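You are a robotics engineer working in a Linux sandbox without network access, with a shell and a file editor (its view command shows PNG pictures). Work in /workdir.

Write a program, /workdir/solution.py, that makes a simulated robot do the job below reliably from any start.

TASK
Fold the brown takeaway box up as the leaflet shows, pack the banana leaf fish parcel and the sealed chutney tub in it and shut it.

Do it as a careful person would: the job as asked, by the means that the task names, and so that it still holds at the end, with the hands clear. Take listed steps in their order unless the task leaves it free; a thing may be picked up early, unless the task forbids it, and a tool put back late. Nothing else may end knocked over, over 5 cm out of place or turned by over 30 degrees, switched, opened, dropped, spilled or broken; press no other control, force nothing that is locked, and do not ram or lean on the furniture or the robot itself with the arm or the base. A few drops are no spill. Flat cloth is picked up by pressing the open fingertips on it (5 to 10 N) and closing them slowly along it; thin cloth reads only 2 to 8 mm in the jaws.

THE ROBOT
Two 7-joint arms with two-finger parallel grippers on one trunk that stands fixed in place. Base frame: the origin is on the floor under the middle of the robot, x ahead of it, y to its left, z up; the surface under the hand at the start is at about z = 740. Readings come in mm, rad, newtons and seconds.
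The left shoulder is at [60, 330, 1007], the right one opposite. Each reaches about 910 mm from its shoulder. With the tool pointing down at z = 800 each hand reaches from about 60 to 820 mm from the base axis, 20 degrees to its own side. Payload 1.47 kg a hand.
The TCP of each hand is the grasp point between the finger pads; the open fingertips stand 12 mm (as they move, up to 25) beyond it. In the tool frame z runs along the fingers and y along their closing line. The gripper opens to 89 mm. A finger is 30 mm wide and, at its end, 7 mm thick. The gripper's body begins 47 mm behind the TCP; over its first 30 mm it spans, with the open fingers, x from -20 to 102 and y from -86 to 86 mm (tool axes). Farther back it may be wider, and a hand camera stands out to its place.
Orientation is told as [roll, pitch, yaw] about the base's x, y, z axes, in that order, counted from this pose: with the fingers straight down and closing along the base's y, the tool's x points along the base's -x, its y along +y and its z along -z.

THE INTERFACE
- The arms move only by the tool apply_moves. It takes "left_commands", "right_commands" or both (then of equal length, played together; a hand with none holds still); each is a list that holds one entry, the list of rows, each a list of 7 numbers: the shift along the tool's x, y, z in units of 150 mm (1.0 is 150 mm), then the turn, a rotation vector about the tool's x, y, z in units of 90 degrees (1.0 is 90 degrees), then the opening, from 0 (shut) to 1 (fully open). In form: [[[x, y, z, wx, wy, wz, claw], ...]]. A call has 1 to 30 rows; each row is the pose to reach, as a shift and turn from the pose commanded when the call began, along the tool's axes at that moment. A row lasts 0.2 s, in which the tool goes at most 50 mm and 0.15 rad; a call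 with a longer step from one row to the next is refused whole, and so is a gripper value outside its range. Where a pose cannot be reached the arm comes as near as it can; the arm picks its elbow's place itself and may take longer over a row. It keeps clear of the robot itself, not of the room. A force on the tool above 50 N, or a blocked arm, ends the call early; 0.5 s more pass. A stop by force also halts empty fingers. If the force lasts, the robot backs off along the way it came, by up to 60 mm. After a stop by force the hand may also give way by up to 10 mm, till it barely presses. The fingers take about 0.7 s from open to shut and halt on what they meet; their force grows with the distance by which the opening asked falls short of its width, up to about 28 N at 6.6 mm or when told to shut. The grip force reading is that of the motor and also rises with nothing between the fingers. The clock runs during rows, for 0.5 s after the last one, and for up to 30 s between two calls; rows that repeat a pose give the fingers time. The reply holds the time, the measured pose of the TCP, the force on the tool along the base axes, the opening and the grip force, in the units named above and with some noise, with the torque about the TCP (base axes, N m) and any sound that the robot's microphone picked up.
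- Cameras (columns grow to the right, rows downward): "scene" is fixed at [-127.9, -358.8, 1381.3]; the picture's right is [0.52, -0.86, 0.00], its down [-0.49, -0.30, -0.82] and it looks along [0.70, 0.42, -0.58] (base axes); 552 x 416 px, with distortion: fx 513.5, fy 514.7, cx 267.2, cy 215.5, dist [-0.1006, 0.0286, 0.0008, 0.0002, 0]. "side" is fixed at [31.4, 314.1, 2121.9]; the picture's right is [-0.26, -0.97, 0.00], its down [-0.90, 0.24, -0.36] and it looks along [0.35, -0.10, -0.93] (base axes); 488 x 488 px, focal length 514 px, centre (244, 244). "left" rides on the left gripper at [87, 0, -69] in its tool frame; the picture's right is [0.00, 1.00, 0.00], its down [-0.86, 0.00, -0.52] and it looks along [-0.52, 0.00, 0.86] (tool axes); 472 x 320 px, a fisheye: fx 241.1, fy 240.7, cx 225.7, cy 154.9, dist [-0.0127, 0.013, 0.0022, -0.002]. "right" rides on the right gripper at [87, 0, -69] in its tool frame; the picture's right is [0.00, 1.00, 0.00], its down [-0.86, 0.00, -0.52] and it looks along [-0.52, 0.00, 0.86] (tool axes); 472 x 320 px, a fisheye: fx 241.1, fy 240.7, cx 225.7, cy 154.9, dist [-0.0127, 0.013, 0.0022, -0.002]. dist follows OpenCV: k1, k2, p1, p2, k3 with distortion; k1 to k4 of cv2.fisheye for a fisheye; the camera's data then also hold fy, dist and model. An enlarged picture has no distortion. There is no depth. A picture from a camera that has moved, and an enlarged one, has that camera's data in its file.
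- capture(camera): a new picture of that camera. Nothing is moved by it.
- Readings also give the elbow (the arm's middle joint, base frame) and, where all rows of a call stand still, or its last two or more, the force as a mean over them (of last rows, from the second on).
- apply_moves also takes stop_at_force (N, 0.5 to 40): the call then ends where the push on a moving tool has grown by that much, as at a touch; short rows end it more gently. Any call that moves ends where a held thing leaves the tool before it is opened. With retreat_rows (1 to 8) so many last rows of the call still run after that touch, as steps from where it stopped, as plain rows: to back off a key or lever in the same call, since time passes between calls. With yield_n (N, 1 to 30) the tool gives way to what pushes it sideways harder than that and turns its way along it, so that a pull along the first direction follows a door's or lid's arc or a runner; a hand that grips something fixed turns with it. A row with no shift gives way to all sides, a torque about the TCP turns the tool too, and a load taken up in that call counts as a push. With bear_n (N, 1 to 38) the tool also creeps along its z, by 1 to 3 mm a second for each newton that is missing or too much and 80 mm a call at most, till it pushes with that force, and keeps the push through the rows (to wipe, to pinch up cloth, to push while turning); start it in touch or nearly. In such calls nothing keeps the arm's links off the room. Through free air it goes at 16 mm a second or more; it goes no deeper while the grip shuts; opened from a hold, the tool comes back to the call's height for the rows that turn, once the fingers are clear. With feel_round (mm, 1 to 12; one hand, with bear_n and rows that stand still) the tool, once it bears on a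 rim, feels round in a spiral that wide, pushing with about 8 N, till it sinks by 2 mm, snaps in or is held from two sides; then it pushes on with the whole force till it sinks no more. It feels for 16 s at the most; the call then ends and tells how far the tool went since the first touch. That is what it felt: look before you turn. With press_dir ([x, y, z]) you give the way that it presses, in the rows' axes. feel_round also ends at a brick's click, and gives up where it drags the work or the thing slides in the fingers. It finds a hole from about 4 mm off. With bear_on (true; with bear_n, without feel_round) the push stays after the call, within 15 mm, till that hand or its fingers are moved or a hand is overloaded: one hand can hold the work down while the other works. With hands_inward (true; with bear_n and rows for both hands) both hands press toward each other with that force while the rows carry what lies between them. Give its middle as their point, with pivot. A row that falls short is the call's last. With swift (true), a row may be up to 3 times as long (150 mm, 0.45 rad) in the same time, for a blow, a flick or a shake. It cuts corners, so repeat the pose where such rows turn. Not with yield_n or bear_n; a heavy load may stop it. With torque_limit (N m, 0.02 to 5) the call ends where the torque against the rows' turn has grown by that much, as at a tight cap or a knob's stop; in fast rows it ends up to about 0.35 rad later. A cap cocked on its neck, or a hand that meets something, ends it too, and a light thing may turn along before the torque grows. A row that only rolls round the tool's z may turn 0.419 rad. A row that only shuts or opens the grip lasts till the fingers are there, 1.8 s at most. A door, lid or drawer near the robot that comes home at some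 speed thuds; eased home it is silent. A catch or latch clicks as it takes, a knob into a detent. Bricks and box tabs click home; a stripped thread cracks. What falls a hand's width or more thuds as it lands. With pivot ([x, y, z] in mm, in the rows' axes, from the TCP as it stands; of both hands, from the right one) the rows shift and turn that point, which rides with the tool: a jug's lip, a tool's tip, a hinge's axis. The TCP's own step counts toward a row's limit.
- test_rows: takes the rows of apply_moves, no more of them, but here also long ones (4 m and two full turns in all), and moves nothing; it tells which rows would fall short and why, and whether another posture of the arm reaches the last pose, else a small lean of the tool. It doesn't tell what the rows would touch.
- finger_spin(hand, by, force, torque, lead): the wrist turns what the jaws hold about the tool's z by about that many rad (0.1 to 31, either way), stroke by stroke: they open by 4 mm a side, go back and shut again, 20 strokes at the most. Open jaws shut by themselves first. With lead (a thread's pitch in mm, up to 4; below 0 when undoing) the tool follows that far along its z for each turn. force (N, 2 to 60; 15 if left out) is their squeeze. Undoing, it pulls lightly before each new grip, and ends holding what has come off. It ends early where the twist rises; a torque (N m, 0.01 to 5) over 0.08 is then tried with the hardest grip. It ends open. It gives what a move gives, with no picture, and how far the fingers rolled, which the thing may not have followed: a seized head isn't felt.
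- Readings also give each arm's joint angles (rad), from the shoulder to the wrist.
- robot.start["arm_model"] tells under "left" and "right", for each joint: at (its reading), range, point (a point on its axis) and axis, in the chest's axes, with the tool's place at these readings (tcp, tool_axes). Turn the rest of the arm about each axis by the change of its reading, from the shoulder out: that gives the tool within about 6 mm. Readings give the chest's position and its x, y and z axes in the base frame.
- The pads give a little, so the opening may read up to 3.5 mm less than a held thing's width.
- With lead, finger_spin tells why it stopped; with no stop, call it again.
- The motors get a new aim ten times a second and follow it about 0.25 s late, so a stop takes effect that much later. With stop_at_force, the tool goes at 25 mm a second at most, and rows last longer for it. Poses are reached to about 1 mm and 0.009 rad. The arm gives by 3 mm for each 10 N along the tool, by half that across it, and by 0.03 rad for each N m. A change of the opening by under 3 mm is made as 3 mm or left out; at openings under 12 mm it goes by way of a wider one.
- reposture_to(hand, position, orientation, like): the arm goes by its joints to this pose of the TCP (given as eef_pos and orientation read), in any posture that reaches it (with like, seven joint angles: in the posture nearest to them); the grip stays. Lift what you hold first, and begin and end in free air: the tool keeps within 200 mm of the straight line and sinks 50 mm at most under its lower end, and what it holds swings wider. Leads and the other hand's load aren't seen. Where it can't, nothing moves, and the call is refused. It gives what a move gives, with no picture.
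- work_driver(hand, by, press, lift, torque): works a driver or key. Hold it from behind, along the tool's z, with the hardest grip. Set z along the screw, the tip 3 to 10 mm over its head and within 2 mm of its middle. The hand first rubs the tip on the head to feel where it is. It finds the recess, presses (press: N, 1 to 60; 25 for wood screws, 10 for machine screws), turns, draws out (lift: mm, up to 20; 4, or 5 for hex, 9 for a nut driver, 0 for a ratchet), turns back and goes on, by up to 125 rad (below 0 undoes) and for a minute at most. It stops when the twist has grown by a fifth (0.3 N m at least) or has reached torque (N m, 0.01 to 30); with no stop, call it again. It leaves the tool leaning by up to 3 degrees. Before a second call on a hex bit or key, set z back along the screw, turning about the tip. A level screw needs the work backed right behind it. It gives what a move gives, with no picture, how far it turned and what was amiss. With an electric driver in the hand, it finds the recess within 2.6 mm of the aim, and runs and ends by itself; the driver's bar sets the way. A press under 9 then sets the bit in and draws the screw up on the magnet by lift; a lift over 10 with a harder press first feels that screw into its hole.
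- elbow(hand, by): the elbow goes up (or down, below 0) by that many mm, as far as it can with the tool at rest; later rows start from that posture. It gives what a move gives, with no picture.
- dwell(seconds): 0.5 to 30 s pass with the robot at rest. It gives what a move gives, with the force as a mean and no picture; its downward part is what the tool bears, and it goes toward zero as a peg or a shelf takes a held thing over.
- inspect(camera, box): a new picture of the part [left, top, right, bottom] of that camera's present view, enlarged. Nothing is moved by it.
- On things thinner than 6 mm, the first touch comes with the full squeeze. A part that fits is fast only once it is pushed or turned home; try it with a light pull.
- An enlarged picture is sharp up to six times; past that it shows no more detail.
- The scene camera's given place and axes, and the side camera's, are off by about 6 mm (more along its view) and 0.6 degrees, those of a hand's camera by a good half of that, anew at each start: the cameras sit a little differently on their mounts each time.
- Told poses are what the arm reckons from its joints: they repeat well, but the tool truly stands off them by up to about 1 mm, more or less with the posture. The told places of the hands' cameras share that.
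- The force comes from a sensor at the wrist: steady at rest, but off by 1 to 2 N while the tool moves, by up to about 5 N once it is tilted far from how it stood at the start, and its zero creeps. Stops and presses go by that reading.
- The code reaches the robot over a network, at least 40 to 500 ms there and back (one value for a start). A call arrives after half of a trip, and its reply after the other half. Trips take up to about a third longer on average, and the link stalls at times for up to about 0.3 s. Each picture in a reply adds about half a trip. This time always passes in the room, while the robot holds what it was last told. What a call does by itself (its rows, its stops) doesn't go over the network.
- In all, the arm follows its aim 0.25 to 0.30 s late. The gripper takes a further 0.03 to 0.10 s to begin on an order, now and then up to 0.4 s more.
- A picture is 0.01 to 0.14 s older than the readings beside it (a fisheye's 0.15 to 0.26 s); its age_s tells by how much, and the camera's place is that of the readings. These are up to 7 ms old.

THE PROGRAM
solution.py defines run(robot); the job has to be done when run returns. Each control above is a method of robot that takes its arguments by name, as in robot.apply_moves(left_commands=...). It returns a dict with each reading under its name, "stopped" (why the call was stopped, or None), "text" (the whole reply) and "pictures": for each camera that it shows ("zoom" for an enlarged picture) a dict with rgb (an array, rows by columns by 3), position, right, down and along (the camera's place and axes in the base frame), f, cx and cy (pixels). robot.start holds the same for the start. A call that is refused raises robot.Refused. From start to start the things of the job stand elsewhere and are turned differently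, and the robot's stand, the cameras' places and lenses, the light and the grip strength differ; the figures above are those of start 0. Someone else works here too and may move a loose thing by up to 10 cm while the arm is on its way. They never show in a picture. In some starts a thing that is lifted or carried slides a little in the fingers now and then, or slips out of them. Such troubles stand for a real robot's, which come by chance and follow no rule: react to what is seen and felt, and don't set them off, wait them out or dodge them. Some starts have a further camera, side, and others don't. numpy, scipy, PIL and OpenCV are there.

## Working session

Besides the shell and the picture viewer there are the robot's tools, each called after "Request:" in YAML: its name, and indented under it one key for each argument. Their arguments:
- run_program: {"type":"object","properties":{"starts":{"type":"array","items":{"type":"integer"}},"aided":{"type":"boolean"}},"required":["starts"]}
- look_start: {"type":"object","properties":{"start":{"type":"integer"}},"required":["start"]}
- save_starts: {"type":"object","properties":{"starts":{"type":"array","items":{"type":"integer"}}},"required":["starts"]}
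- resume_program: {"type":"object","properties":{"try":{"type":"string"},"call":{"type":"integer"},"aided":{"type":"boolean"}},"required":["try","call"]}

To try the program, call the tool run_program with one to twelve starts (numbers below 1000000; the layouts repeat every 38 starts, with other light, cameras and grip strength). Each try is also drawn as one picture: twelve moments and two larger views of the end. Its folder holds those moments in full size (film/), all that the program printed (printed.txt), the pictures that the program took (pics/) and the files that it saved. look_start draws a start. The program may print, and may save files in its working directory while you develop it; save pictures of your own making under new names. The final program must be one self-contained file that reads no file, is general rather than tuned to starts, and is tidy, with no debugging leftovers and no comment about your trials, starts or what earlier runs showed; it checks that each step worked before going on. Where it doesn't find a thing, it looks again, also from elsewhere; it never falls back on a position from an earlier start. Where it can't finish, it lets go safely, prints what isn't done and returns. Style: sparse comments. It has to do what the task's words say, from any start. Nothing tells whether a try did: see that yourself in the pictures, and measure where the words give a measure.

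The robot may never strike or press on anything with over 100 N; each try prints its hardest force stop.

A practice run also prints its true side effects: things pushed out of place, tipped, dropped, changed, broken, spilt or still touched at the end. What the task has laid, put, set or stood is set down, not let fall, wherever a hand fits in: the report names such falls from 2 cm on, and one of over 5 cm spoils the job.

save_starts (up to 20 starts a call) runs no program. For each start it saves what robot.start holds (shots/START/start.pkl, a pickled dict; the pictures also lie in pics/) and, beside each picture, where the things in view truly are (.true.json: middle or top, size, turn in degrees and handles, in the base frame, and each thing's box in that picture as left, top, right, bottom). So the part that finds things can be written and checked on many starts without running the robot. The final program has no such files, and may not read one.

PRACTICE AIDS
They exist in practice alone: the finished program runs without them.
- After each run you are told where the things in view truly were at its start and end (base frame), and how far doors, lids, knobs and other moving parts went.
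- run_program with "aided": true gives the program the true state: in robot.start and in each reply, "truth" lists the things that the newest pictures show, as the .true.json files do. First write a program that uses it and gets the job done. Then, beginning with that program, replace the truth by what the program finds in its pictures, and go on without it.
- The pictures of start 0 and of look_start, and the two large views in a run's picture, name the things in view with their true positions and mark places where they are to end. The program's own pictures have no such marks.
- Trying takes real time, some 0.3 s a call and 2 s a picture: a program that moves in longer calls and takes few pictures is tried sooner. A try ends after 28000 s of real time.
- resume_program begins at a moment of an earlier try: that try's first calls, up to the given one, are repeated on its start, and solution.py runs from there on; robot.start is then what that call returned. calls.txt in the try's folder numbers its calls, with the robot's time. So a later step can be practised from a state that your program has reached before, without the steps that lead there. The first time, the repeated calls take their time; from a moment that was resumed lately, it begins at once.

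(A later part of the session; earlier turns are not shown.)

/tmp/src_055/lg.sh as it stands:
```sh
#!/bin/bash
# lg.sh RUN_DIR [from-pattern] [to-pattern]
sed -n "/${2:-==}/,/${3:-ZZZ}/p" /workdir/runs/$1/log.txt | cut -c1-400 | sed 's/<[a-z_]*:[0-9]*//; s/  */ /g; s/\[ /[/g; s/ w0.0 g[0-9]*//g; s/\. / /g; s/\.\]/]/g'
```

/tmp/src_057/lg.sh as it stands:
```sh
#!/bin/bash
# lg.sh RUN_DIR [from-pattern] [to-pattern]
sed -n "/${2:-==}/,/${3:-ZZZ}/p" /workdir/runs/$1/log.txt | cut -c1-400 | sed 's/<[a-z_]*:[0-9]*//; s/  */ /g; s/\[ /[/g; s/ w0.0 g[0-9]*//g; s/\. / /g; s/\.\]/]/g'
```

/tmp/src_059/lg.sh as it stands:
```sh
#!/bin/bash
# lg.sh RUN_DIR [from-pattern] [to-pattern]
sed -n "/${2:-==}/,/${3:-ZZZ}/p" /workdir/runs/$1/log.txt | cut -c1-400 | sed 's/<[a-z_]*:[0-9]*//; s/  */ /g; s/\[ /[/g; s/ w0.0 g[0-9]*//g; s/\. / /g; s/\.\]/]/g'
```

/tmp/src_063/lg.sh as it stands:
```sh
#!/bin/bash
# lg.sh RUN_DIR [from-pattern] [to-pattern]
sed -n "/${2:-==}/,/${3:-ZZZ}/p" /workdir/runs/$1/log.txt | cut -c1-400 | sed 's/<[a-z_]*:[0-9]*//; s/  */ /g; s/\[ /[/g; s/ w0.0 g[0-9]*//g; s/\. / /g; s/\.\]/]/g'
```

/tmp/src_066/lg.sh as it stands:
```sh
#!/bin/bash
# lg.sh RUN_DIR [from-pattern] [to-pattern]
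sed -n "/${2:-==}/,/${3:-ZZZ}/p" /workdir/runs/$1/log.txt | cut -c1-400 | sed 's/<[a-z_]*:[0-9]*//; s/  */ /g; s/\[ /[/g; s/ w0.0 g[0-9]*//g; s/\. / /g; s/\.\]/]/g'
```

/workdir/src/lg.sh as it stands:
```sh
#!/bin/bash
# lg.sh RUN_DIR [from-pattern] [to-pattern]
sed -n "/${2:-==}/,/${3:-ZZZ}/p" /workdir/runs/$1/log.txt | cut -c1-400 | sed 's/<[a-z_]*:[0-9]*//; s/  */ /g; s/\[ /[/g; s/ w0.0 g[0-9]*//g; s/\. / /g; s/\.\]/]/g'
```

Request:
run_program:
  starts: [1020,1048,1026,1027,1028,1029,1030,1031,1032,1033]
  aided: true

```text
start 1020: the program ran to its end; ended at 897 s after 337 calls; force stops 0; side effects: none; picture: runs/068_start1020/film.png
truly, at the start (base frame, mm): brown takeaway box middle [486.0, 147.0, 741.0], turned -124.0 degrees; banana leaf fish parcel middle [409.0, -207.0, 758.0], turned -170.0 degrees; brown takeaway box inside top [488.0, 146.0, 743.0], turned -124.0 degrees; sealed chutney tub middle [393.0, -113.0, 760.0], turned -170.0 degrees; small steel tray middle [403.0, -172.0, 746.0], turned -170.0 degrees; brown takeaway box left front ear middle [463.0, 313.0, 741.0], turned to -0.0 degrees (shut 90.0, open 0.0); brown takeaway box left side middle [556.0, 249.0, 741.0], turned to 0.0 degrees (shut 90.0, open 0.0); brown takeaway box right back ear middle [508.0, -18.0, 741.0], turned to 0.0 degrees (shut 90.0, open 0.0); brown takeaway box left back ear middle [648.0, 186.0, 741.0], turned to 0.0 degrees (shut 90.0, open 0.0); brown takeaway box front wall middle [394.0, 210.0, 741.0], turned to -0.0 degrees (shut 90.0, open 0.0); brown takeaway box right lid wing middle [605.0, -72.0, 741.0], turned to 0.0 degrees (shut 90.0, open 0.0); brown takeaway box wall top middle [371.0, 226.0, 741.0], turned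 to -0.0 degrees (shut 90.0, open 0.0); brown takeaway box right side middle [416.0, 44.0, 741.0], turned to 0.0 degrees (shut 90.0, open 0.0); brown takeaway box inner wall middle [348.0, 242.0, 741.0], turned to -0.0 degrees (shut 90.0, open 0.0); brown takeaway box back wall middle [579.0, 84.0, 741.0], turned to -0.0 degrees (shut 90.0, open 0.0); brown takeaway box right front ear middle [323.0, 108.0, 741.0], turned to -0.0 degrees (shut 90.0, open 0.0)
truly, at the end (base frame, mm): brown takeaway box middle [404.0, 63.0, 741.0], turned -82.0 degrees; banana leaf fish parcel middle [412.0, 100.0, 757.0], turned -82.0 degrees; brown takeaway box inside top [406.0, 64.0, 743.0], turned -82.0 degrees; sealed chutney tub middle [418.0, 16.0, 759.0], turned -170.0 degrees; brown takeaway box left lid wing middle [395.0, 157.0, 772.0], turned to 90.2 degrees (shut 90.0, open 0.0); brown takeaway box left side middle [390.0, 161.0, 767.0], turned to 89.5 degrees (shut 90.0, open 0.0); brown takeaway box left front ear middle [312.0, 121.0, 767.0], turned to 89.6 degrees (shut 90.0, open 0.0); small steel tray middle [403.0, -172.0, 746.0], turned -170.0 degrees; brown takeaway box left back ear middle [477.0, 146.0, 767.0], turned to 89.4 degrees (shut 90.0, open 0.0); brown takeaway box wall top middle [322.0, 51.0, 792.0], turned to 86.3 degrees (shut 90.0, open 0.0)
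truly, parts that move: brown takeaway box left front ear turns from 90 (shut) to 0 (open) degrees: -0 at the start, -26.4 to 147.3 on the way, 89.6 at the end; brown takeaway box left side turns from 90 (shut) to 0 (open) degrees: 0 at the start, 0 to 145.7 on the way, 89.5 at the end; brown takeaway box right back ear turns from 90 (shut) to 0 (open) degrees: 0 at the start, -27.9 to 137.2 on the way, 89.4 at the end; brown takeaway box left back ear turns from 90 (shut) to 0 (open) degrees: 0 at the start, -26.3 to 142.3 on the way, 89.4 at the end; brown takeaway box front wall turns from 90 (shut) to 0 (open) degrees: -0 at the start, -0 to 90.6 on the way, 89.4 at the end; brown takeaway box right lid wing turns from 90 (shut) to 0 (open) degrees: 0 at the start, 0 to 157.2 on the way, 92.8 at the end; brown takeaway box wall top turns from 90 (shut) to 0 (open) degrees: -0 at the start, -0 to 98.4 on the way, 86.3 at the end; brown takeaway box right side turns from 90 (shut) to 0 (open) degrees: 0 at the start, 0 to 146.6 on the way, 89.3 at the end

start 1048: the program ran to its end; ended at 696 s after 256 calls; force stops 0; side effects: fish box front is still touched; fish box inner is still touched; fish box lid is still touched; fish box left dust is still touched; picture: runs/068_start1048/film.png
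truly, at the start (base frame, mm): brown takeaway box middle [522.0, 165.0, 741.0], turned -87.0 degrees; banana leaf fish parcel middle [359.0, -66.0, 758.0], turned 22.0 degrees; brown takeaway box inside top [524.0, 165.0, 743.0], turned -87.0 degrees; sealed chutney tub middle [395.0, -155.0, 760.0], turned 22.0 degrees; brown takeaway box left side middle [516.0, 289.0, 741.0], turned to 0.0 degrees (shut 90.0, open 0.0); brown takeaway box left front ear middle [403.0, 283.0, 741.0], turned to -0.0 degrees (shut 90.0, open 0.0); brown takeaway box front wall middle [411.0, 159.0, 741.0], turned to -0.0 degrees (shut 90.0, open 0.0); brown takeaway box left back ear middle [627.0, 294.0, 741.0], turned to 0.0 degrees (shut 90.0, open 0.0); brown takeaway box wall top middle [382.0, 157.0, 741.0], turned to -0.0 degrees (shut 90.0, open 0.0); brown takeaway box inner wall middle [355.0, 156.0, 741.0], turned to -0.0 degrees (shut 90.0, open 0.0); brown takeaway box back wall middle [634.0, 171.0, 741.0], turned to -0.0 degrees (shut 90.0, open 0.0); small steel tray middle [372.0, -100.0, 746.0], turned 22.0 degrees; brown takeaway box right side middle [529.0, 41.0, 741.0], turned to 0.0 degrees (shut 90.0, open 0.0); brown takeaway box right front ear middle [417.0, 35.0, 741.0], turned to -0.0 degrees (shut 90.0, open 0.0); brown takeaway box left lid wing middle [738.0, 290.0, 741.0], turned to 0.0 degrees (shut 90.0, open 0.0); brown takeaway box right back ear middle [640.0, 47.0, 741.0], turned to 0.0 degrees (shut 90.0, open 0.0)
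truly, at the end (base frame, mm): brown takeaway box middle [287.0, 147.0, 742.0], turned -73.0 degrees; banana leaf fish parcel middle [359.0, -66.0, 758.0], turned 22.0 degrees; brown takeaway box inside top [288.0, 147.0, 744.0], turned -73.0 degrees; sealed chutney tub middle [395.0, -155.0, 760.0], turned 22.0 degrees; brown takeaway box left lid wing middle [347.0, 264.0, 880.0], turned to 89.8 degrees (shut 90.0, open 0.0); brown takeaway box right front ear middle [228.0, 55.0, 767.0], turned to 89.8 degrees (shut 90.0, open 0.0); brown takeaway box wall top middle [207.0, 122.0, 792.0], turned to 86.6 degrees (shut 90.0, open 0.0); brown takeaway box inner wall middle [210.0, 123.0, 767.0], turned to 94.0 degrees (shut 90.0, open 0.0); brown takeaway box front wall middle [204.0, 121.0, 767.0], turned to 90.3 degrees (shut 90.0, open 0.0); brown takeaway box right side middle [316.0, 52.0, 767.0], turned to 89.1 degrees (shut 90.0, open 0.0); brown takeaway box lid middle [392.0, 179.0, 871.0], turned to -11.1 degrees (shut 90.0, open 0.0); brown takeaway box left back ear middle [345.0, 239.0, 768.0], turned to 89.3 degrees (shut 90.0, open 0.0); brown takeaway box left front ear middle [186.0, 189.0, 767.0], turned to 89.8 degrees (shut 90.0, open 0.0); brown takeaway box left side middle [257.0, 241.0, 767.0], turned to 89.1 degrees (shut 90.0, open 0.0); brown takeaway box back wall middle [371.0, 172.0, 768.0], turned to 86.4 degrees (shut 90.0, open 0.0); brown takeaway box lid flap middle [398.0, 180.0, 965.0], turned to 58.4 degrees (shut 90.0, open 0.0)
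truly, parts that move: brown takeaway box left side turns from 90 (shut) to 0 (open) degrees: 0 at the start, 0 to 146.5 on the way, 89.1 at the end; brown takeaway box left front ear turns from 90 (shut) to 0 (open) degrees: -0 at the start, -27.9 to 145.9 on the way, 89.8 at the end; brown takeaway box front wall turns from 90 (shut) to 0 (open) degrees: -0 at the start, -0 to 90.7 on the way, 90.3 at the end; brown takeaway box left back ear turns from 90 (shut) to 0 (open) degrees: 0 at the start, -27.9 to 143.9 on the way, 89.3 at the end; brown takeaway box wall top turns from 90 (shut) to 0 (open) degrees: -0 at the start, -0 to 98.4 on the way, 86.6 at the end; brown takeaway box inner wall turns from 90 (shut) to 0 (open) degrees: -0 at the start, -0 to 110.2 on the way, 94 at the end; brown takeaway box back wall turns from 90 (shut) to 0 (open) degrees: -0 at the start, -0.2 to 86.5 on the way, 86.4 at the end; brown takeaway box right side turns from 90 (shut) to 0 (open) degrees: 0 at the start, 0 to 145 on the way, 89.1 at the end
back wall: an arm could not follow its path
back wall: an arm could not follow its path
back wall: an arm could not follow its path

start 1026: the program ran to its end; ended at 968 s after 329 calls; force stops 0; side effects: none; picture: runs/068_start1026/film.png
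truly, at the start (base frame, mm): brown takeaway box middle [445.0, 88.0, 741.0], turned -76.0 degrees; banana leaf fish parcel middle [596.0, -158.0, 758.0], turned -8.0 degrees; brown takeaway box inside top [447.0, 88.0, 743.0], turned -76.0 degrees; sealed chutney tub middle [582.0, -253.0, 760.0], turned -8.0 degrees; brown takeaway box front wall middle [336.0, 61.0, 741.0], turned to -0.0 degrees (shut 90.0, open 0.0); brown takeaway box left front ear middle [306.0, 181.0, 741.0], turned to -0.0 degrees (shut 90.0, open 0.0); brown takeaway box left side middle [415.0, 208.0, 741.0], turned to 0.0 degrees (shut 90.0, open 0.0); brown takeaway box wall top middle [309.0, 54.0, 741.0], turned to -0.0 degrees (shut 90.0, open 0.0); brown takeaway box inner wall middle [282.0, 48.0, 741.0], turned to -0.0 degrees (shut 90.0, open 0.0); brown takeaway box right front ear middle [365.0, -60.0, 741.0], turned to -0.0 degrees (shut 90.0, open 0.0); small steel tray middle [591.0, -194.0, 746.0], turned -8.0 degrees; brown takeaway box back wall middle [553.0, 114.0, 741.0], turned to -0.0 degrees (shut 90.0, open 0.0); brown takeaway box left back ear middle [524.0, 234.0, 741.0], turned to 0.0 degrees (shut 90.0, open 0.0); brown takeaway box right side middle [474.0, -33.0, 741.0], turned to 0.0 degrees (shut 90.0, open 0.0); brown takeaway box right back ear middle [582.0, -7.0, 741.0], turned to 0.0 degrees (shut 90.0, open 0.0); brown takeaway box lid middle [657.0, 139.0, 741.0], turned to 0.0 degrees (shut 90.0, open 0.0)
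truly, at the end (base frame, mm): brown takeaway box middle [404.0, 60.0, 741.0], turned -82.0 degrees; banana leaf fish parcel middle [402.0, 98.0, 757.0], turned 98.0 degrees; brown takeaway box inside top [405.0, 60.0, 743.0], turned -82.0 degrees; sealed chutney tub middle [416.0, 20.0, 759.0], turned -8.0 degrees; brown takeaway box left side middle [389.0, 158.0, 767.0], turned to 89.3 degrees (shut 90.0, open 0.0); brown takeaway box left lid wing middle [393.0, 154.0, 771.0], turned to 89.8 degrees (shut 90.0, open 0.0); brown takeaway box left front ear middle [311.0, 117.0, 767.0], turned to 89.6 degrees (shut 90.0, open 0.0); brown takeaway box left back ear middle [476.0, 142.0, 767.0], turned to 89.5 degrees (shut 90.0, open 0.0); brown takeaway box wall top middle [321.0, 48.0, 792.0], turned to 84.6 degrees (shut 90.0, open 0.0)
truly, parts that move: brown takeaway box front wall turns from 90 (shut) to 0 (open) degrees: -0 at the start, -0 to 90.7 on the way, 89.4 at the end; brown takeaway box left front ear turns from 90 (shut) to 0 (open) degrees: -0 at the start, -27.5 to 146.3 on the way, 89.6 at the end; brown takeaway box left side turns from 90 (shut) to 0 (open) degrees: 0 at the start, 0 to 146 on the way, 89.3 at the end; brown takeaway box wall top turns from 90 (shut) to 0 (open) degrees: -0 at the start, -0 to 98.5 on the way, 84.6 at the end; brown takeaway box inner wall turns from 90 (shut) to 0 (open) degrees: -0 at the start, -0 to 109.2 on the way, 94.6 at the end; brown takeaway box right front ear turns from 90 (shut) to 0 (open) degrees: -0 at the start, -25.7 to 143.8 on the way, 89.6 at the end; brown takeaway box back wall turns from 90 (shut) to 0 (open) degrees: -0 at the start, -1.3 to 90.5 on the way, 88.4 at the end; brown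 takeaway box left back ear turns from 90 (shut) to 0 (open) degrees: 0 at the start, -27.5 to 142.9 on the way, 89.5 at the end

start 1027: the program ran to its end; ended at 819 s after 313 calls; force stops 0; side effects: none; picture: runs/068_start1027/film.png
truly, at the start (base frame, mm): brown takeaway box middle [475.0, 178.0, 741.0], turned -89.0 degrees; banana leaf fish parcel middle [357.0, -147.0, 758.0], turned 82.0 degrees; brown takeaway box inside top [477.0, 178.0, 743.0], turned -89.0 degrees; sealed chutney tub middle [452.0, -161.0, 760.0], turned 82.0 degrees; small steel tray middle [392.0, -152.0, 746.0], turned 82.0 degrees; yellow napkin middle [611.0, -409.0, 746.0], its own corners [[537.0, -408.0, 741.0], [434.0, -504.0, 742.0], [621.0, -347.0, 742.0], [805.0, -343.0, 749.0]], 54% lying open; brown takeaway box front wall middle [363.0, 175.0, 741.0], turned to -0.0 degrees (shut 90.0, open 0.0); brown takeaway box left front ear middle [360.0, 299.0, 741.0], turned to -0.0 degrees (shut 90.0, open 0.0); brown takeaway box wall top middle [335.0, 175.0, 741.0], turned to -0.0 degrees (shut 90.0, open 0.0); brown takeaway box right back ear middle [589.0, 56.0, 741.0], turned to 0.0 degrees (shut 90.0, open 0.0); brown takeaway box left side middle [472.0, 302.0, 741.0], turned to 0.0 degrees (shut 90.0, open 0.0); brown takeaway box inner wall middle [307.0, 174.0, 741.0], turned to -0.0 degrees (shut 90.0, open 0.0); brown takeaway box right lid wing middle [699.0, 69.0, 741.0], turned to 0.0 degrees (shut 90.0, open 0.0); brown takeaway box right side middle [478.0, 53.0, 741.0], turned to 0.0 degrees (shut 90.0, open 0.0); brown takeaway box right front ear middle [365.0, 51.0, 741.0], turned to -0.0 degrees (shut 90.0, open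 0.0); brown takeaway box back wall middle [587.0, 180.0, 741.0], turned to -0.0 degrees (shut 90.0, open 0.0)
truly, at the end (base frame, mm): brown takeaway box middle [403.0, 69.0, 741.0], turned -82.0 degrees; banana leaf fish parcel middle [406.0, 107.0, 757.0], turned 97.0 degrees; brown takeaway box inside top [405.0, 69.0, 743.0], turned -82.0 degrees; sealed chutney tub middle [413.0, 24.0, 759.0], turned 81.0 degrees; brown takeaway box left lid wing middle [394.0, 163.0, 772.0], turned to 89.4 degrees (shut 90.0, open 0.0); brown takeaway box left side middle [389.0, 168.0, 767.0], turned to 89.2 degrees (shut 90.0, open 0.0); brown takeaway box left front ear middle [311.0, 127.0, 767.0], turned to 89.6 degrees (shut 90.0, open 0.0); small steel tray middle [392.0, -152.0, 746.0], turned 82.0 degrees; brown takeaway box left back ear middle [476.0, 151.0, 767.0], turned to 89.4 degrees (shut 90.0, open 0.0); brown takeaway box wall top middle [320.0, 58.0, 792.0], turned to 86.0 degrees (shut 90.0, open 0.0); brown takeaway box lid middle [410.0, 70.0, 792.0], turned to 92.3 degrees (shut 90.0, open 0.0)
truly, parts that move: brown takeaway box front wall turns from 90 (shut) to 0 (open) degrees: -0 at the start, -0 to 90.8 on the way, 89.4 at the end; brown takeaway box left front ear turns from 90 (shut) to 0 (open) degrees: -0 at the start, -27.9 to 145.1 on the way, 89.6 at the end; brown takeaway box wall top turns from 90 (shut) to 0 (open) degrees: -0 at the start, -0 to 98.5 on the way, 86 at the end; brown takeaway box right back ear turns from 90 (shut) to 0 (open) degrees: 0 at the start, -25.5 to 143.6 on the way, 89.4 at the end; brown takeaway box left side turns from 90 (shut) to 0 (open) degrees: 0 at the start, 0 to 146.5 on the way, 89.2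 at the end; brown takeaway box inner wall turns from 90 (shut) to 0 (open) degrees: -0 at the start, -0 to 109.4 on the way, 93.1 at the end; brown takeaway box right lid wing turns from 90 (shut) to 0 (open) degrees: 0 at the start, 0 to 155.6 on the way, 92 at the end; brown takeaway box right side turns from 90 (shut) to 0 (open) degrees: 0 at the start, 0 to 145.4 on the way, 89.2 at the end

start 1028: the program ran to its end; ended at 1001 s after 348 calls; force stops 0; side effects: none; picture: runs/068_start1028/film.png
truly, at the start (base frame, mm): brown takeaway box middle [463.0, 3.0, 741.0], turned -123.0 degrees; banana leaf fish parcel middle [495.0, -282.0, 758.0], turned 59.0 degrees; brown takeaway box inside top [465.0, 2.0, 743.0], turned -123.0 degrees; sealed chutney tub middle [576.0, -332.0, 760.0], turned 59.0 degrees; brown takeaway box front wall middle [369.0, 63.0, 741.0], turned to -0.0 degrees (shut 90.0, open 0.0); brown takeaway box left side middle [531.0, 107.0, 741.0], turned to 0.0 degrees (shut 90.0, open 0.0); brown takeaway box wall top middle [345.0, 79.0, 741.0], turned to -0.0 degrees (shut 90.0, open 0.0); brown takeaway box back wall middle [557.0, -58.0, 741.0], turned to -0.0 degrees (shut 90.0, open 0.0); brown takeaway box left front ear middle [436.0, 168.0, 741.0], turned to -0.0 degrees (shut 90.0, open 0.0); brown takeaway box right side middle [396.0, -101.0, 741.0], turned to 0.0 degrees (shut 90.0, open 0.0); brown takeaway box inner wall middle [322.0, 94.0, 741.0], turned to -0.0 degrees (shut 90.0, open 0.0); brown takeaway box left back ear middle [624.0, 47.0, 741.0], turned to 0.0 degrees (shut 90.0, open 0.0); brown takeaway box right front ear middle [302.0, -40.0, 741.0], turned to -0.0 degrees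 (shut 90.0, open 0.0); brown takeaway box right back ear middle [490.0, -162.0, 741.0], turned to 0.0 degrees (shut 90.0, open 0.0); brown takeaway box lid middle [647.0, -115.0, 741.0], turned to 0.0 degrees (shut 90.0, open 0.0); brown takeaway box left lid wing middle [711.0, -21.0, 741.0], turned to 0.0 degrees (shut 90.0, open 0.0)
truly, at the end (base frame, mm): brown takeaway box middle [404.0, 61.0, 741.0], turned -82.0 degrees; banana leaf fish parcel middle [406.0, 98.0, 757.0], turned 98.0 degrees; brown takeaway box inside top [406.0, 61.0, 743.0], turned -82.0 degrees; sealed chutney tub middle [417.0, 15.0, 759.0], turned 58.0 degrees; brown takeaway box left lid wing middle [395.0, 155.0, 772.0], turned to 89.9 degrees (shut 90.0, open 0.0); brown takeaway box left side middle [390.0, 159.0, 767.0], turned to 89.4 degrees (shut 90.0, open 0.0); brown takeaway box left front ear middle [312.0, 118.0, 767.0], turned to 89.6 degrees (shut 90.0, open 0.0); small steel tray middle [525.0, -301.0, 746.0], turned 58.0 degrees; brown takeaway box left back ear middle [477.0, 143.0, 767.0], turned to 89.4 degrees (shut 90.0, open 0.0); brown takeaway box wall top middle [322.0, 49.0, 792.0], turned to 87.4 degrees (shut 90.0, open 0.0)
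truly, parts that move: brown takeaway box front wall turns from 90 (shut) to 0 (open) degrees: -0 at the start, -0 to 90.7 on the way, 89.4 at the end; brown takeaway box left side turns from 90 (shut) to 0 (open) degrees: 0 at the start, 0 to 146.2 on the way, 89.4 at the end; brown takeaway box wall top turns from 90 (shut) to 0 (open) degrees: -0 at the start, -0.6 to 98.5 on the way, 87.4 at the end; brown takeaway box back wall turns from 90 (shut) to 0 (open) degrees: -0 at the start, -1.3 to 90.5 on the way, 87.5 at the end; brown takeaway box left front ear turns from 90 (shut) to 0 (open) degrees: -0 at the start, -27.9 to 148 on the way, 89.6 at the end; brown takeaway box right side turns from 90 (shut) to 0 (open) degrees: 0 at the start, 0 to 145.8 on the way, 89.2 at the end; brown takeaway box inner wall turns from 90 (shut) to 0 (open) degrees: -0 at the start, -0.3 to 108.7 on the way, 91.7 at the end; brown takeaway box left back ear turns from 90 (shut) to 0 (open) degrees: 0 at the start, -27.9 to 147.1 on the way, 89.4 at the end
front roll: the wall slipped off

start 1029: the program ran to its end; ended at 852 s after 325 calls; force stops 0; side effects: none; picture: runs/068_start1029/film.png
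truly, at the start (base frame, mm): brown takeaway box middle [420.0, 37.0, 741.0], turned -82.0 degrees; banana leaf fish parcel middle [495.0, -230.0, 758.0], turned 73.0 degrees; brown takeaway box inside top [421.0, 37.0, 743.0], turned -82.0 degrees; sealed chutney tub middle [587.0, -258.0, 760.0], turned 73.0 degrees; brown takeaway box back wall middle [530.0, 53.0, 741.0], turned to -0.0 degrees (shut 90.0, open 0.0); brown takeaway box left side middle [402.0, 160.0, 741.0], turned to 0.0 degrees (shut 90.0, open 0.0); brown takeaway box left back ear middle [512.0, 176.0, 741.0], turned to 0.0 degrees (shut 90.0, open 0.0); small steel tray middle [529.0, -241.0, 746.0], turned 73.0 degrees; brown takeaway box right side middle [438.0, -86.0, 741.0], turned to 0.0 degrees (shut 90.0, open 0.0); brown takeaway box right back ear middle [548.0, -70.0, 741.0], turned to 0.0 degrees (shut 90.0, open 0.0); brown takeaway box front wall middle [309.0, 21.0, 741.0], turned to -0.0 degrees (shut 90.0, open 0.0); brown takeaway box lid middle [636.0, 69.0, 741.0], turned to 0.0 degrees (shut 90.0, open 0.0); brown takeaway box wall top middle [281.0, 17.0, 741.0], turned to -0.0 degrees (shut 90.0, open 0.0); brown takeaway box left front ear middle [290.0, 143.0, 741.0], turned to -0.0 degrees (shut 90.0, open 0.0); brown takeaway box right front ear middle [327.0, -102.0, 741.0], turned to -0.0 degrees (shut 90.0, open 0.0); brown takeaway box left lid wing middle [622.0, 182.0, 741.0], turned to 0.0 degrees (shut 90.0, open 0.0)
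truly, at the end (base frame, mm): brown takeaway box middle [403.0, 63.0, 741.0], turned -82.0 degrees; banana leaf fish parcel middle [402.0, 98.0, 757.0], turned 98.0 degrees; brown takeaway box inside top [404.0, 63.0, 743.0], turned -82.0 degrees; sealed chutney tub middle [414.0, 19.0, 759.0], turned 73.0 degrees; brown takeaway box left side middle [388.0, 161.0, 767.0], turned to 89.8 degrees (shut 90.0, open 0.0); brown takeaway box left lid wing middle [393.0, 157.0, 771.0], turned to 90.3 degrees (shut 90.0, open 0.0); brown takeaway box left front ear middle [310.0, 120.0, 767.0], turned to 89.6 degrees (shut 90.0, open 0.0); brown takeaway box left back ear middle [475.0, 145.0, 767.0], turned to 89.4 degrees (shut 90.0, open 0.0); brown takeaway box wall top middle [320.0, 51.0, 792.0], turned to 86.5 degrees (shut 90.0, open 0.0); small steel tray middle [529.0, -241.0, 746.0], turned 73.0 degrees
truly, parts that move: brown takeaway box back wall turns from 90 (shut) to 0 (open) degrees: -0 at the start, -0.9 to 90.5 on the way, 87.5 at the end; brown takeaway box left side turns from 90 (shut) to 0 (open) degrees: 0 at the start, 0 to 146.7 on the way, 89.8 at the end; brown takeaway box left back ear turns from 90 (shut) to 0 (open) degrees: 0 at the start, -27.9 to 144.1 on the way, 89.4 at the end; brown takeaway box right side turns from 90 (shut) to 0 (open) degrees: 0 at the start, 0 to 146.2 on the way, 89.7 at the end; brown takeaway box right back ear turns from 90 (shut) to 0 (open) degrees: 0 at the start, -27.9 to 146.8 on the way, 89.4 at the end; brown takeaway box front wall turns from 90 (shut) to 0 (open) degrees: -0 at the start, -0 to 90.8 on the way, 89.4 at the end; brown takeaway box lid turns from 90 (shut) to 0 (open) degrees: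 0 at the start, -8.3 to 93 on the way, 93 at the end; brown takeaway box wall top turns from 90 (shut) to 0 (open) degrees: -0 at the start, -0 to 98.4 on the way, 86.5 at the end

start 1030: the program ran to its end; ended at 870 s after 322 calls; force stops 0; side effects: none; picture: runs/068_start1030/film.png
truly, at the start (base frame, mm): brown takeaway box middle [430.0, 62.0, 741.0], turned -98.0 degrees; banana leaf fish parcel middle [394.0, -151.0, 758.0], turned -10.0 degrees; brown takeaway box inside top [432.0, 61.0, 743.0], turned -98.0 degrees; sealed chutney tub middle [377.0, -246.0, 760.0], turned -10.0 degrees; brown takeaway box left side middle [447.0, 184.0, 741.0], turned to 0.0 degrees (shut 90.0, open 0.0); brown takeaway box back wall middle [541.0, 46.0, 741.0], turned to -0.0 degrees (shut 90.0, open 0.0); brown takeaway box left back ear middle [558.0, 169.0, 741.0], turned to 0.0 degrees (shut 90.0, open 0.0); brown takeaway box front wall middle [319.0, 77.0, 741.0], turned to -0.0 degrees (shut 90.0, open 0.0); small steel tray middle [388.0, -187.0, 746.0], turned -10.0 degrees; brown takeaway box left front ear middle [336.0, 200.0, 741.0], turned to -0.0 degrees (shut 90.0, open 0.0); brown takeaway box right side middle [413.0, -61.0, 741.0], turned to 0.0 degrees (shut 90.0, open 0.0); brown takeaway box wall top middle [291.0, 81.0, 741.0], turned to -0.0 degrees (shut 90.0, open 0.0); brown takeaway box right back ear middle [523.0, -77.0, 741.0], turned to 0.0 degrees (shut 90.0, open 0.0); brown takeaway box inner wall middle [264.0, 85.0, 741.0], turned to -0.0 degrees (shut 90.0, open 0.0); brown takeaway box lid middle [646.0, 31.0, 741.0], turned to 0.0 degrees (shut 90.0, open 0.0); brown takeaway box right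 front ear middle [301.0, -46.0, 741.0], turned to -0.0 degrees (shut 90.0, open 0.0)
truly, at the end (base frame, mm): brown takeaway box middle [403.0, 62.0, 741.0], turned -82.0 degrees; banana leaf fish parcel middle [409.0, 99.0, 757.0], turned 98.0 degrees; brown takeaway box inside top [405.0, 62.0, 743.0], turned -82.0 degrees; brown takeaway box left lid wing middle [394.0, 156.0, 772.0], turned to 89.8 degrees (shut 90.0, open 0.0); brown takeaway box left side middle [389.0, 160.0, 767.0], turned to 89.6 degrees (shut 90.0, open 0.0); brown takeaway box left front ear middle [311.0, 120.0, 767.0], turned to 89.6 degrees (shut 90.0, open 0.0); small steel tray middle [388.0, -187.0, 746.0], turned -10.0 degrees; brown takeaway box left back ear middle [476.0, 144.0, 767.0], turned to 89.4 degrees (shut 90.0, open 0.0); brown takeaway box wall top middle [320.0, 50.0, 792.0], turned to 86.7 degrees (shut 90.0, open 0.0)
truly, parts that move: brown takeaway box left side turns from 90 (shut) to 0 (open) degrees: 0 at the start, 0 to 146.5 on the way, 89.6 at the end; brown takeaway box back wall turns from 90 (shut) to 0 (open) degrees: -0 at the start, -1.4 to 90.5 on the way, 87.5 at the end; brown takeaway box left back ear turns from 90 (shut) to 0 (open) degrees: 0 at the start, -27.9 to 142.2 on the way, 89.4 at the end; brown takeaway box front wall turns from 90 (shut) to 0 (open) degrees: -0 at the start, -0 to 90.6 on the way, 89.4 at the end; brown takeaway box left front ear turns from 90 (shut) to 0 (open) degrees: -0 at the start, -27.9 to 146.5 on the way, 89.6 at the end; brown takeaway box right side turns from 90 (shut) to 0 (open) degrees: 0 at the start, 0 to 145.6 on the way, 89.3 at the end; brown takeaway box wall top turns from 90 (shut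) to 0 (open) degrees: -0 at the start, -0 to 98.5 on the way, 86.7 at the end; brown takeaway box right back ear turns from 90 (shut) to 0 (open) degrees: 0 at the start, -26.3 to 141 on the way, 89.4 at the end

start 1031: the program ran to its end; ended at 943 s after 321 calls; force stops 0; side effects: none; picture: runs/068_start1031/film.png
truly, at the start (base frame, mm): brown takeaway box middle [488.0, 107.0, 741.0], turned -96.0 degrees; banana leaf fish parcel middle [517.0, -146.0, 758.0], turned 40.0 degrees; brown takeaway box inside top [489.0, 107.0, 743.0], turned -96.0 degrees; sealed chutney tub middle [579.0, -220.0, 760.0], turned 40.0 degrees; brown takeaway box front wall middle [377.0, 119.0, 741.0], turned to -0.0 degrees (shut 90.0, open 0.0); brown takeaway box left front ear middle [389.0, 242.0, 741.0], turned to -0.0 degrees (shut 90.0, open 0.0); brown takeaway box left side middle [501.0, 231.0, 741.0], turned to 0.0 degrees (shut 90.0, open 0.0); brown takeaway box wall top middle [348.0, 122.0, 741.0], turned to -0.0 degrees (shut 90.0, open 0.0); brown takeaway box inner wall middle [321.0, 125.0, 741.0], turned to -0.0 degrees (shut 90.0, open 0.0); brown takeaway box back wall middle [599.0, 96.0, 741.0], turned to -0.0 degrees (shut 90.0, open 0.0); brown takeaway box left back ear middle [611.0, 219.0, 741.0], turned to 0.0 degrees (shut 90.0, open 0.0); brown takeaway box right front ear middle [363.0, -4.0, 741.0], turned to -0.0 degrees (shut 90.0, open 0.0); brown takeaway box right side middle [475.0, -16.0, 741.0], turned to 0.0 degrees (shut 90.0, open 0.0); small steel tray middle [540.0, -174.0, 746.0], turned 40.0 degrees; brown takeaway box right back ear middle [586.0, -27.0, 741.0], turned to 0.0 degrees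 (shut 90.0, open 0.0); brown takeaway box lid middle [705.0, 85.0, 741.0], turned to 0.0 degrees (shut 90.0, open 0.0)
truly, at the end (base frame, mm): brown takeaway box middle [403.0, 61.0, 741.0], turned -82.0 degrees; banana leaf fish parcel middle [407.0, 98.0, 757.0], turned 98.0 degrees; brown takeaway box inside top [405.0, 61.0, 743.0], turned -82.0 degrees; sealed chutney tub middle [415.0, 13.0, 759.0], turned 40.0 degrees; brown takeaway box left lid wing middle [394.0, 155.0, 772.0], turned to 90.0 degrees (shut 90.0, open 0.0); brown takeaway box left side middle [390.0, 159.0, 767.0], turned to 89.4 degrees (shut 90.0, open 0.0); brown takeaway box left front ear middle [311.0, 119.0, 767.0], turned to 89.6 degrees (shut 90.0, open 0.0); brown takeaway box left back ear middle [476.0, 142.0, 767.0], turned to 89.4 degrees (shut 90.0, open 0.0); brown takeaway box wall top middle [320.0, 50.0, 792.0], turned to 87.2 degrees (shut 90.0, open 0.0)
truly, parts that move: brown takeaway box front wall turns from 90 (shut) to 0 (open) degrees: -0 at the start, -0 to 90.8 on the way, 89.4 at the end; brown takeaway box left front ear turns from 90 (shut) to 0 (open) degrees: -0 at the start, -27.8 to 142.4 on the way, 89.6 at the end; brown takeaway box left side turns from 90 (shut) to 0 (open) degrees: 0 at the start, 0 to 146.1 on the way, 89.4 at the end; brown takeaway box wall top turns from 90 (shut) to 0 (open) degrees: -0 at the start, -0 to 98.2 on the way, 87.2 at the end; brown takeaway box inner wall turns from 90 (shut) to 0 (open) degrees: -0 at the start, -0 to 109.6 on the way, 92 at the end; brown takeaway box back wall turns from 90 (shut) to 0 (open) degrees: -0 at the start, -1.3 to 90.5 on the way, 87.4 at the end; brown takeaway box left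 back ear turns from 90 (shut) to 0 (open) degrees: 0 at the start, -27.8 to 142.7 on the way, 89.4 at the end; brown takeaway box right front ear turns from 90 (shut) to 0 (open) degrees: -0 at the start, -27.9 to 142 on the way, 89.6 at the end

start 1032: the program ran to its end; ended at 880 s after 330 calls; force stops 0; side effects: none; picture: runs/068_start1032/film.png
truly, at the start (base frame, mm): brown takeaway box middle [490.0, 29.0, 741.0], turned 14.0 degrees; banana leaf fish parcel middle [453.0, -285.0, 758.0], turned -37.0 degrees; brown takeaway box inside top [490.0, 30.0, 743.0], turned 14.0 degrees; sealed chutney tub middle [396.0, -362.0, 760.0], turned -37.0 degrees; small steel tray middle [432.0, -314.0, 746.0], turned -37.0 degrees; brown takeaway box left side middle [370.0, -2.0, 741.0], turned to 0.0 degrees (shut 90.0, open 0.0); brown takeaway box left back ear middle [342.0, 106.0, 741.0], turned to 0.0 degrees (shut 90.0, open 0.0); brown takeaway box back wall middle [462.0, 137.0, 741.0], turned to -0.0 degrees (shut 90.0, open 0.0); yellow napkin middle [661.0, -559.0, 746.0], its own corners [[587.0, -558.0, 741.0], [484.0, -654.0, 742.0], [671.0, -497.0, 742.0], [855.0, -493.0, 749.0]], 54% lying open; brown takeaway box left front ear middle [398.0, -111.0, 741.0], turned to -0.0 degrees (shut 90.0, open 0.0); brown takeaway box left lid wing middle [325.0, 215.0, 741.0], turned to 0.0 degrees (shut 90.0, open 0.0); brown takeaway box front wall middle [518.0, -79.0, 741.0], turned to -0.0 degrees (shut 90.0, open 0.0); brown takeaway box lid middle [436.0, 240.0, 741.0], turned to 0.0 degrees (shut 90.0, open 0.0); brown takeaway box wall top middle [525.0, -107.0, 741.0], turned to -0.0 degrees (shut 90.0, open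 0.0); brown takeaway box right side middle [611.0, 60.0, 741.0], turned to 0.0 degrees (shut 90.0, open 0.0); brown takeaway box right back ear middle [583.0, 167.0, 741.0], turned to 0.0 degrees (shut 90.0, open 0.0)
truly, at the end (base frame, mm): brown takeaway box middle [403.0, 61.0, 741.0], turned -82.0 degrees; banana leaf fish parcel middle [409.0, 97.0, 757.0], turned 97.0 degrees; brown takeaway box inside top [405.0, 62.0, 743.0], turned -82.0 degrees; sealed chutney tub middle [415.0, 12.0, 759.0], turned -37.0 degrees; small steel tray middle [432.0, -314.0, 746.0], turned -37.0 degrees; brown takeaway box left lid wing middle [394.0, 156.0, 772.0], turned to 89.9 degrees (shut 90.0, open 0.0); brown takeaway box left side middle [390.0, 160.0, 767.0], turned to 89.7 degrees (shut 90.0, open 0.0); brown takeaway box left front ear middle [311.0, 120.0, 767.0], turned to 89.6 degrees (shut 90.0, open 0.0); brown takeaway box left back ear middle [476.0, 143.0, 767.0], turned to 89.4 degrees (shut 90.0, open 0.0); brown takeaway box wall top middle [320.0, 50.0, 792.0], turned to 86.7 degrees (shut 90.0, open 0.0)
truly, parts that move: brown takeaway box left side turns from 90 (shut) to 0 (open) degrees: 0 at the start, 0 to 146.6 on the way, 89.7 at the end; brown takeaway box left back ear turns from 90 (shut) to 0 (open) degrees: 0 at the start, -27.9 to 142.7 on the way, 89.4 at the end; brown takeaway box back wall turns from 90 (shut) to 0 (open) degrees: -0 at the start, -0.8 to 90.5 on the way, 87.5 at the end; brown takeaway box left front ear turns from 90 (shut) to 0 (open) degrees: -0 at the start, -27.9 to 145.3 on the way, 89.6 at the end; brown takeaway box left lid wing turns from 90 (shut) to 0 (open) degrees: 0 at the start, 0 to 157.8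 on the way, 89.9 at the end; brown takeaway box front wall turns from 90 (shut) to 0 (open) degrees: -0 at the start, -0 to 90.7 on the way, 89.4 at the end; brown takeaway box lid turns from 90 (shut) to 0 (open) degrees: 0 at the start, -8.5 to 92.3 on the way, 92.3 at the end; brown takeaway box wall top turns from 90 (shut) to 0 (open) degrees: -0 at the start, -0 to 98.5 on the way, 86.7 at the end

start 1033: the program ran to its end; ended at 881 s after 321 calls; force stops 0; side effects: none; picture: runs/068_start1033/film.png
truly, at the start (base frame, mm): brown takeaway box middle [446.0, 189.0, 741.0], turned -92.0 degrees; banana leaf fish parcel middle [540.0, -58.0, 758.0], turned -11.0 degrees; brown takeaway box inside top [448.0, 189.0, 743.0], turned -92.0 degrees; sealed chutney tub middle [523.0, -152.0, 760.0], turned -11.0 degrees; brown takeaway box left side middle [450.0, 313.0, 741.0], turned to 0.0 degrees (shut 90.0, open 0.0); small steel tray middle [534.0, -93.0, 746.0], turned -11.0 degrees; brown takeaway box left back ear middle [561.0, 309.0, 741.0], turned to 0.0 degrees (shut 90.0, open 0.0); brown takeaway box left front ear middle [337.0, 316.0, 741.0], turned to -0.0 degrees (shut 90.0, open 0.0); brown takeaway box back wall middle [558.0, 185.0, 741.0], turned to -0.0 degrees (shut 90.0, open 0.0); brown takeaway box left lid wing middle [671.0, 296.0, 741.0], turned to 0.0 degrees (shut 90.0, open 0.0); brown takeaway box right side middle [442.0, 65.0, 741.0], turned to 0.0 degrees (shut 90.0, open 0.0); brown takeaway box right back ear middle [554.0, 62.0, 741.0], turned to 0.0 degrees (shut 90.0, open 0.0); brown takeaway box front wall middle [334.0, 192.0, 741.0], turned to -0.0 degrees (shut 90.0, open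 0.0); brown takeaway box right front ear middle [330.0, 68.0, 741.0], turned to -0.0 degrees (shut 90.0, open 0.0); brown takeaway box lid middle [664.0, 182.0, 741.0], turned to 0.0 degrees (shut 90.0, open 0.0); brown takeaway box wall top middle [306.0, 193.0, 741.0], turned to -0.0 degrees (shut 90.0, open 0.0)
truly, at the end (base frame, mm): brown takeaway box middle [392.0, 112.0, 741.0], turned -74.0 degrees; banana leaf fish parcel middle [394.0, 148.0, 757.0], turned 106.0 degrees; brown takeaway box inside top [394.0, 112.0, 743.0], turned -74.0 degrees; sealed chutney tub middle [412.0, 66.0, 759.0], turned -11.0 degrees; brown takeaway box left lid wing middle [370.0, 204.0, 773.0], turned to 90.2 degrees (shut 90.0, open 0.0); brown takeaway box left side middle [365.0, 207.0, 767.0], turned to 89.2 degrees (shut 90.0, open 0.0); brown takeaway box left front ear middle [293.0, 156.0, 767.0], turned to 89.6 degrees (shut 90.0, open 0.0); brown takeaway box left back ear middle [453.0, 204.0, 767.0], turned to 89.4 degrees (shut 90.0, open 0.0); brown takeaway box lid middle [399.0, 114.0, 792.0], turned to 92.1 degrees (shut 90.0, open 0.0); brown takeaway box wall top middle [312.0, 88.0, 792.0], turned to 86.3 degrees (shut 90.0, open 0.0); brown takeaway box lid flap middle [320.0, 91.0, 772.0], turned to 87.5 degrees (shut 90.0, open 0.0); brown takeaway box inner wall middle [316.0, 90.0, 767.0], turned to 92.9 degrees (shut 90.0, open 0.0); brown takeaway box front wall middle [309.0, 88.0, 767.0], turned to 89.4 degrees (shut 90.0, open 0.0); brown takeaway box back wall middle [477.0, 136.0, 767.0], turned to 87.4 degrees (shut 90.0, open 0.0)
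truly, parts that move: brown takeaway box left side turns from 90 (shut) to 0 (open) degrees: 0 at the start, 0 to 145.5 on the way, 89.2 at the end; brown takeaway box left back ear turns from 90 (shut) to 0 (open) degrees: 0 at the start, -26 to 140.8 on the way, 89.4 at the end; brown takeaway box left front ear turns from 90 (shut) to 0 (open) degrees: -0 at the start, -26 to 144.4 on the way, 89.6 at the end; brown takeaway box back wall turns from 90 (shut) to 0 (open) degrees: -0 at the start, -0.7 to 90.5 on the way, 87.4 at the end; brown takeaway box left lid wing turns from 90 (shut) to 0 (open) degrees: 0 at the start, 0 to 156.1 on the way, 90.2 at the end; brown takeaway box right side turns from 90 (shut) to 0 (open) degrees: 0 at the start, 0 to 146.7 on the way, 89.4 at the end; brown takeaway box right back ear turns from 90 (shut) to 0 (open) degrees: 0 at the start, -27.9 to 141.7 on the way, 89.4 at the end; brown takeaway box front wall turns from 90 (shut) to 0 (open) degrees: -0 at the start, -0 to 90.8 on the way, 89.4 at the end
```

```bash
cd /workdir; ls; ls runs | tail -30; src/lg.sh 068_start1048 '== back wall' | head -120
```

```text
dev
geo.py
mont.py
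pics
runs
shots
solution.py
src
start0
065_start69
065_start70
065_start71
065_start72
065_start73
065_start74
065_start75
066_start1014
066_start1015
066_start1016
066_start1017
066_start1018
066_start1019
066_start1020
066_start1021
066_start1022
066_start1023
066_start1024
066_start1025
067_start1020
068_start1020
068_start1026
068_start1027
068_start1028
068_start1029
068_start1030
068_start1031
068_start1032
068_start1033
068_start1048
== back wall t=588.6
 600 posture left el -35(-0.7,-3.1) -57(0.9,2.3) -> el 29(0.2,-2.8) -57(0.9,2.3)
 602 posture right el 29(0.2,-2.8) -57(0.9,2.3) -> el 30(0.2,-2.8) -2(0.0,2.5)
 604 back_wall:1080 L[-94.3 236 73.6] F[0.2 1.2 0.6] w36.0 g0 R[55.8 -82.7 75.5] F[-0.1 0 -0.1] w39.9 g0 el 39(0.2,-2.9) 2(0.1,2.5)
 605 pinch:854 R[55.9 -82.3 20 ] F[0.3 0 -0.2] w39.9 g0 
 607 pinch:855 R[55.7 -82.4 20 ] F[0.4 -0.1 0 ] w9.4 g28 
 608 back_wall:1082 L[-93.9 195.9 16.3] F[0.1 1.2 0.7] w36.0 g0 
 610 back_wall:1083 L[-93.8 195.4 16.1] F[0.5 0.4 0.9] w2.8 g25 
 !! ['left hand out of reach, approached as far as the arm can: row 25 (row 25: joint 4 at its end (1 is at the shoulder); short by 10.0 mm and 0.07 rad)'] [0.688, -0.922, -0.347, 3.164, -1.26, 0.714, -1.503] [1.094, 0.208, 0.087, 2.384, -0.028, 0.557, 2.477]
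 616 back_wall:1085 L[-95.1 93.2 111 ] F[-2.9 4.5 -0.2] w3.1 g24 
 FAILED an arm could not follow its path
 618 back_off:1252 L[-94.5 92.7 179.9] F[-0.4 -0.6 -0.2] w22.8 g0 
 621 back_off:1252 R[56 -82.3 90.1] F[0.5 -0.2 0 ] w29.7 g0 
 632 look:809 el -31(0.6,2.5) 225(-0.6,1.9)
 fit #17 [288.4 147.7 -73.5] sup 37 moved [0.4 -0.5 0 ] err [-0.6 0.7 -0.3] BW=18 FW=89 IW=92 L=-2 LBE=85 LLW=89 LS=89 RBE=84 RFE=89 RLW=91 RS=89 WT=86 
 643 back_wall:1080 L[-93.7 234.2 73.3] F[0.2 1.1 0.6] w35.7 g0 R[56 -82.8 75.3] F[0.5 -0.2 0.3] w39.9 g0 el -21(-0.3,-3.1) 3(0.1,2.5)
 644 pinch:854 R[55.8 -82 20.2] F[0.2 -0.1 -0.3] w39.9 g0 
 646 pinch:855 R[55.8 -82.4 19.8] F[0.4 -0.1 0 ] w9.4 g28 
 648 back_wall:1082 L[-93.3 193.9 16.8] F[0.3 1.3 1.2] w35.7 g1 
 649 back_wall:1083 L[-93.4 194.8 16.5] F[0.5 1.2 0.9] w2.8 g25 
 !! ['left hand out of reach, approached as far as the arm can: row 25 (row 25: joint 4 at its end (1 is at the shoulder); short by 6.0 mm and 0.052 rad)'] [0.939, -1.028, -0.56, 3.164, -1.401, 0.946, -1.417] [1.129, 0.204, 0.051, 2.391, -0.007, 0.548, 2.459]
 655 back_wall:1085 L[-94.8 89.7 111.5] F[-4.1 5.1 -0.3] w3.1 g25 
 FAILED an arm could not follow its path
 658 back_off:1252 L[-94.2 89 180.3] F[-0.1 -0.5 -0.1] w22.8 g0 
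 660 back_off:1252 R[55.9 -82.7 90.3] F[0.3 -0.1 -0.2] w29.7 g0 
 671 look:809 el -19(0.4,2.5) 224(-0.5,1.9)
 fit #18 [289.6 147.7 -73.6] sup 37 moved [1.2 0.1 -0.1] err [0.6 0.7 0.2] BW=21 IW=92 L=-1 LBE=85 LF=58 LLW=88 LS=89 RBE=84 RFE=89 RLW=91 RS=89 WT=86 
 682 posture left el -26(-0.6,-3.0) -4(0.1,2.5) -> el 30(0.2,-2.8) -4(0.1,2.5)
 684 back_wall:1080 L[-93.8 235.1 73.1] F[0.1 1 0.6] w36.0 g0 R[55.9 -83.2 75.6] F[0.2 -0.1 0.1] w39.9 g0 el 41(0.2,-2.9) 3(0.1,2.5)
 685 pinch:854 R[56.3 -82.9 20.5] F[0.4 -0.2 0.1] w39.9 g0 
 687 pinch:855 R[56 -82.4 20 ] F[0.1 -0.3 0 ] w9.4 g28 
 688 back_wall:1082 L[-93.4 195.3 16.5] F[0.2 1 0.9] w36.4 g0 
 690 back_wall:1083 L[-93.6 195.1 16.1] F[-0.5 0.9 0.8] w2.8 g25 
 !! ['left hand out of reach, approached as far as the arm can: row 25 (row 25: joint 4 at its end (1 is at the shoulder); short by 7.0 mm and 0.052 rad)'] [0.785, -0.942, -0.41, 3.164, -1.326, 0.796, -1.433] [1.126, 0.208, 0.052, 2.386, -0.009, 0.555, 2.461]
 696 back_wall:1085 L[-94.9 90.1 110.9] F[-3.9 4.8 -0.4] w2.8 g25 
 FAILED an arm could not follow its path
```

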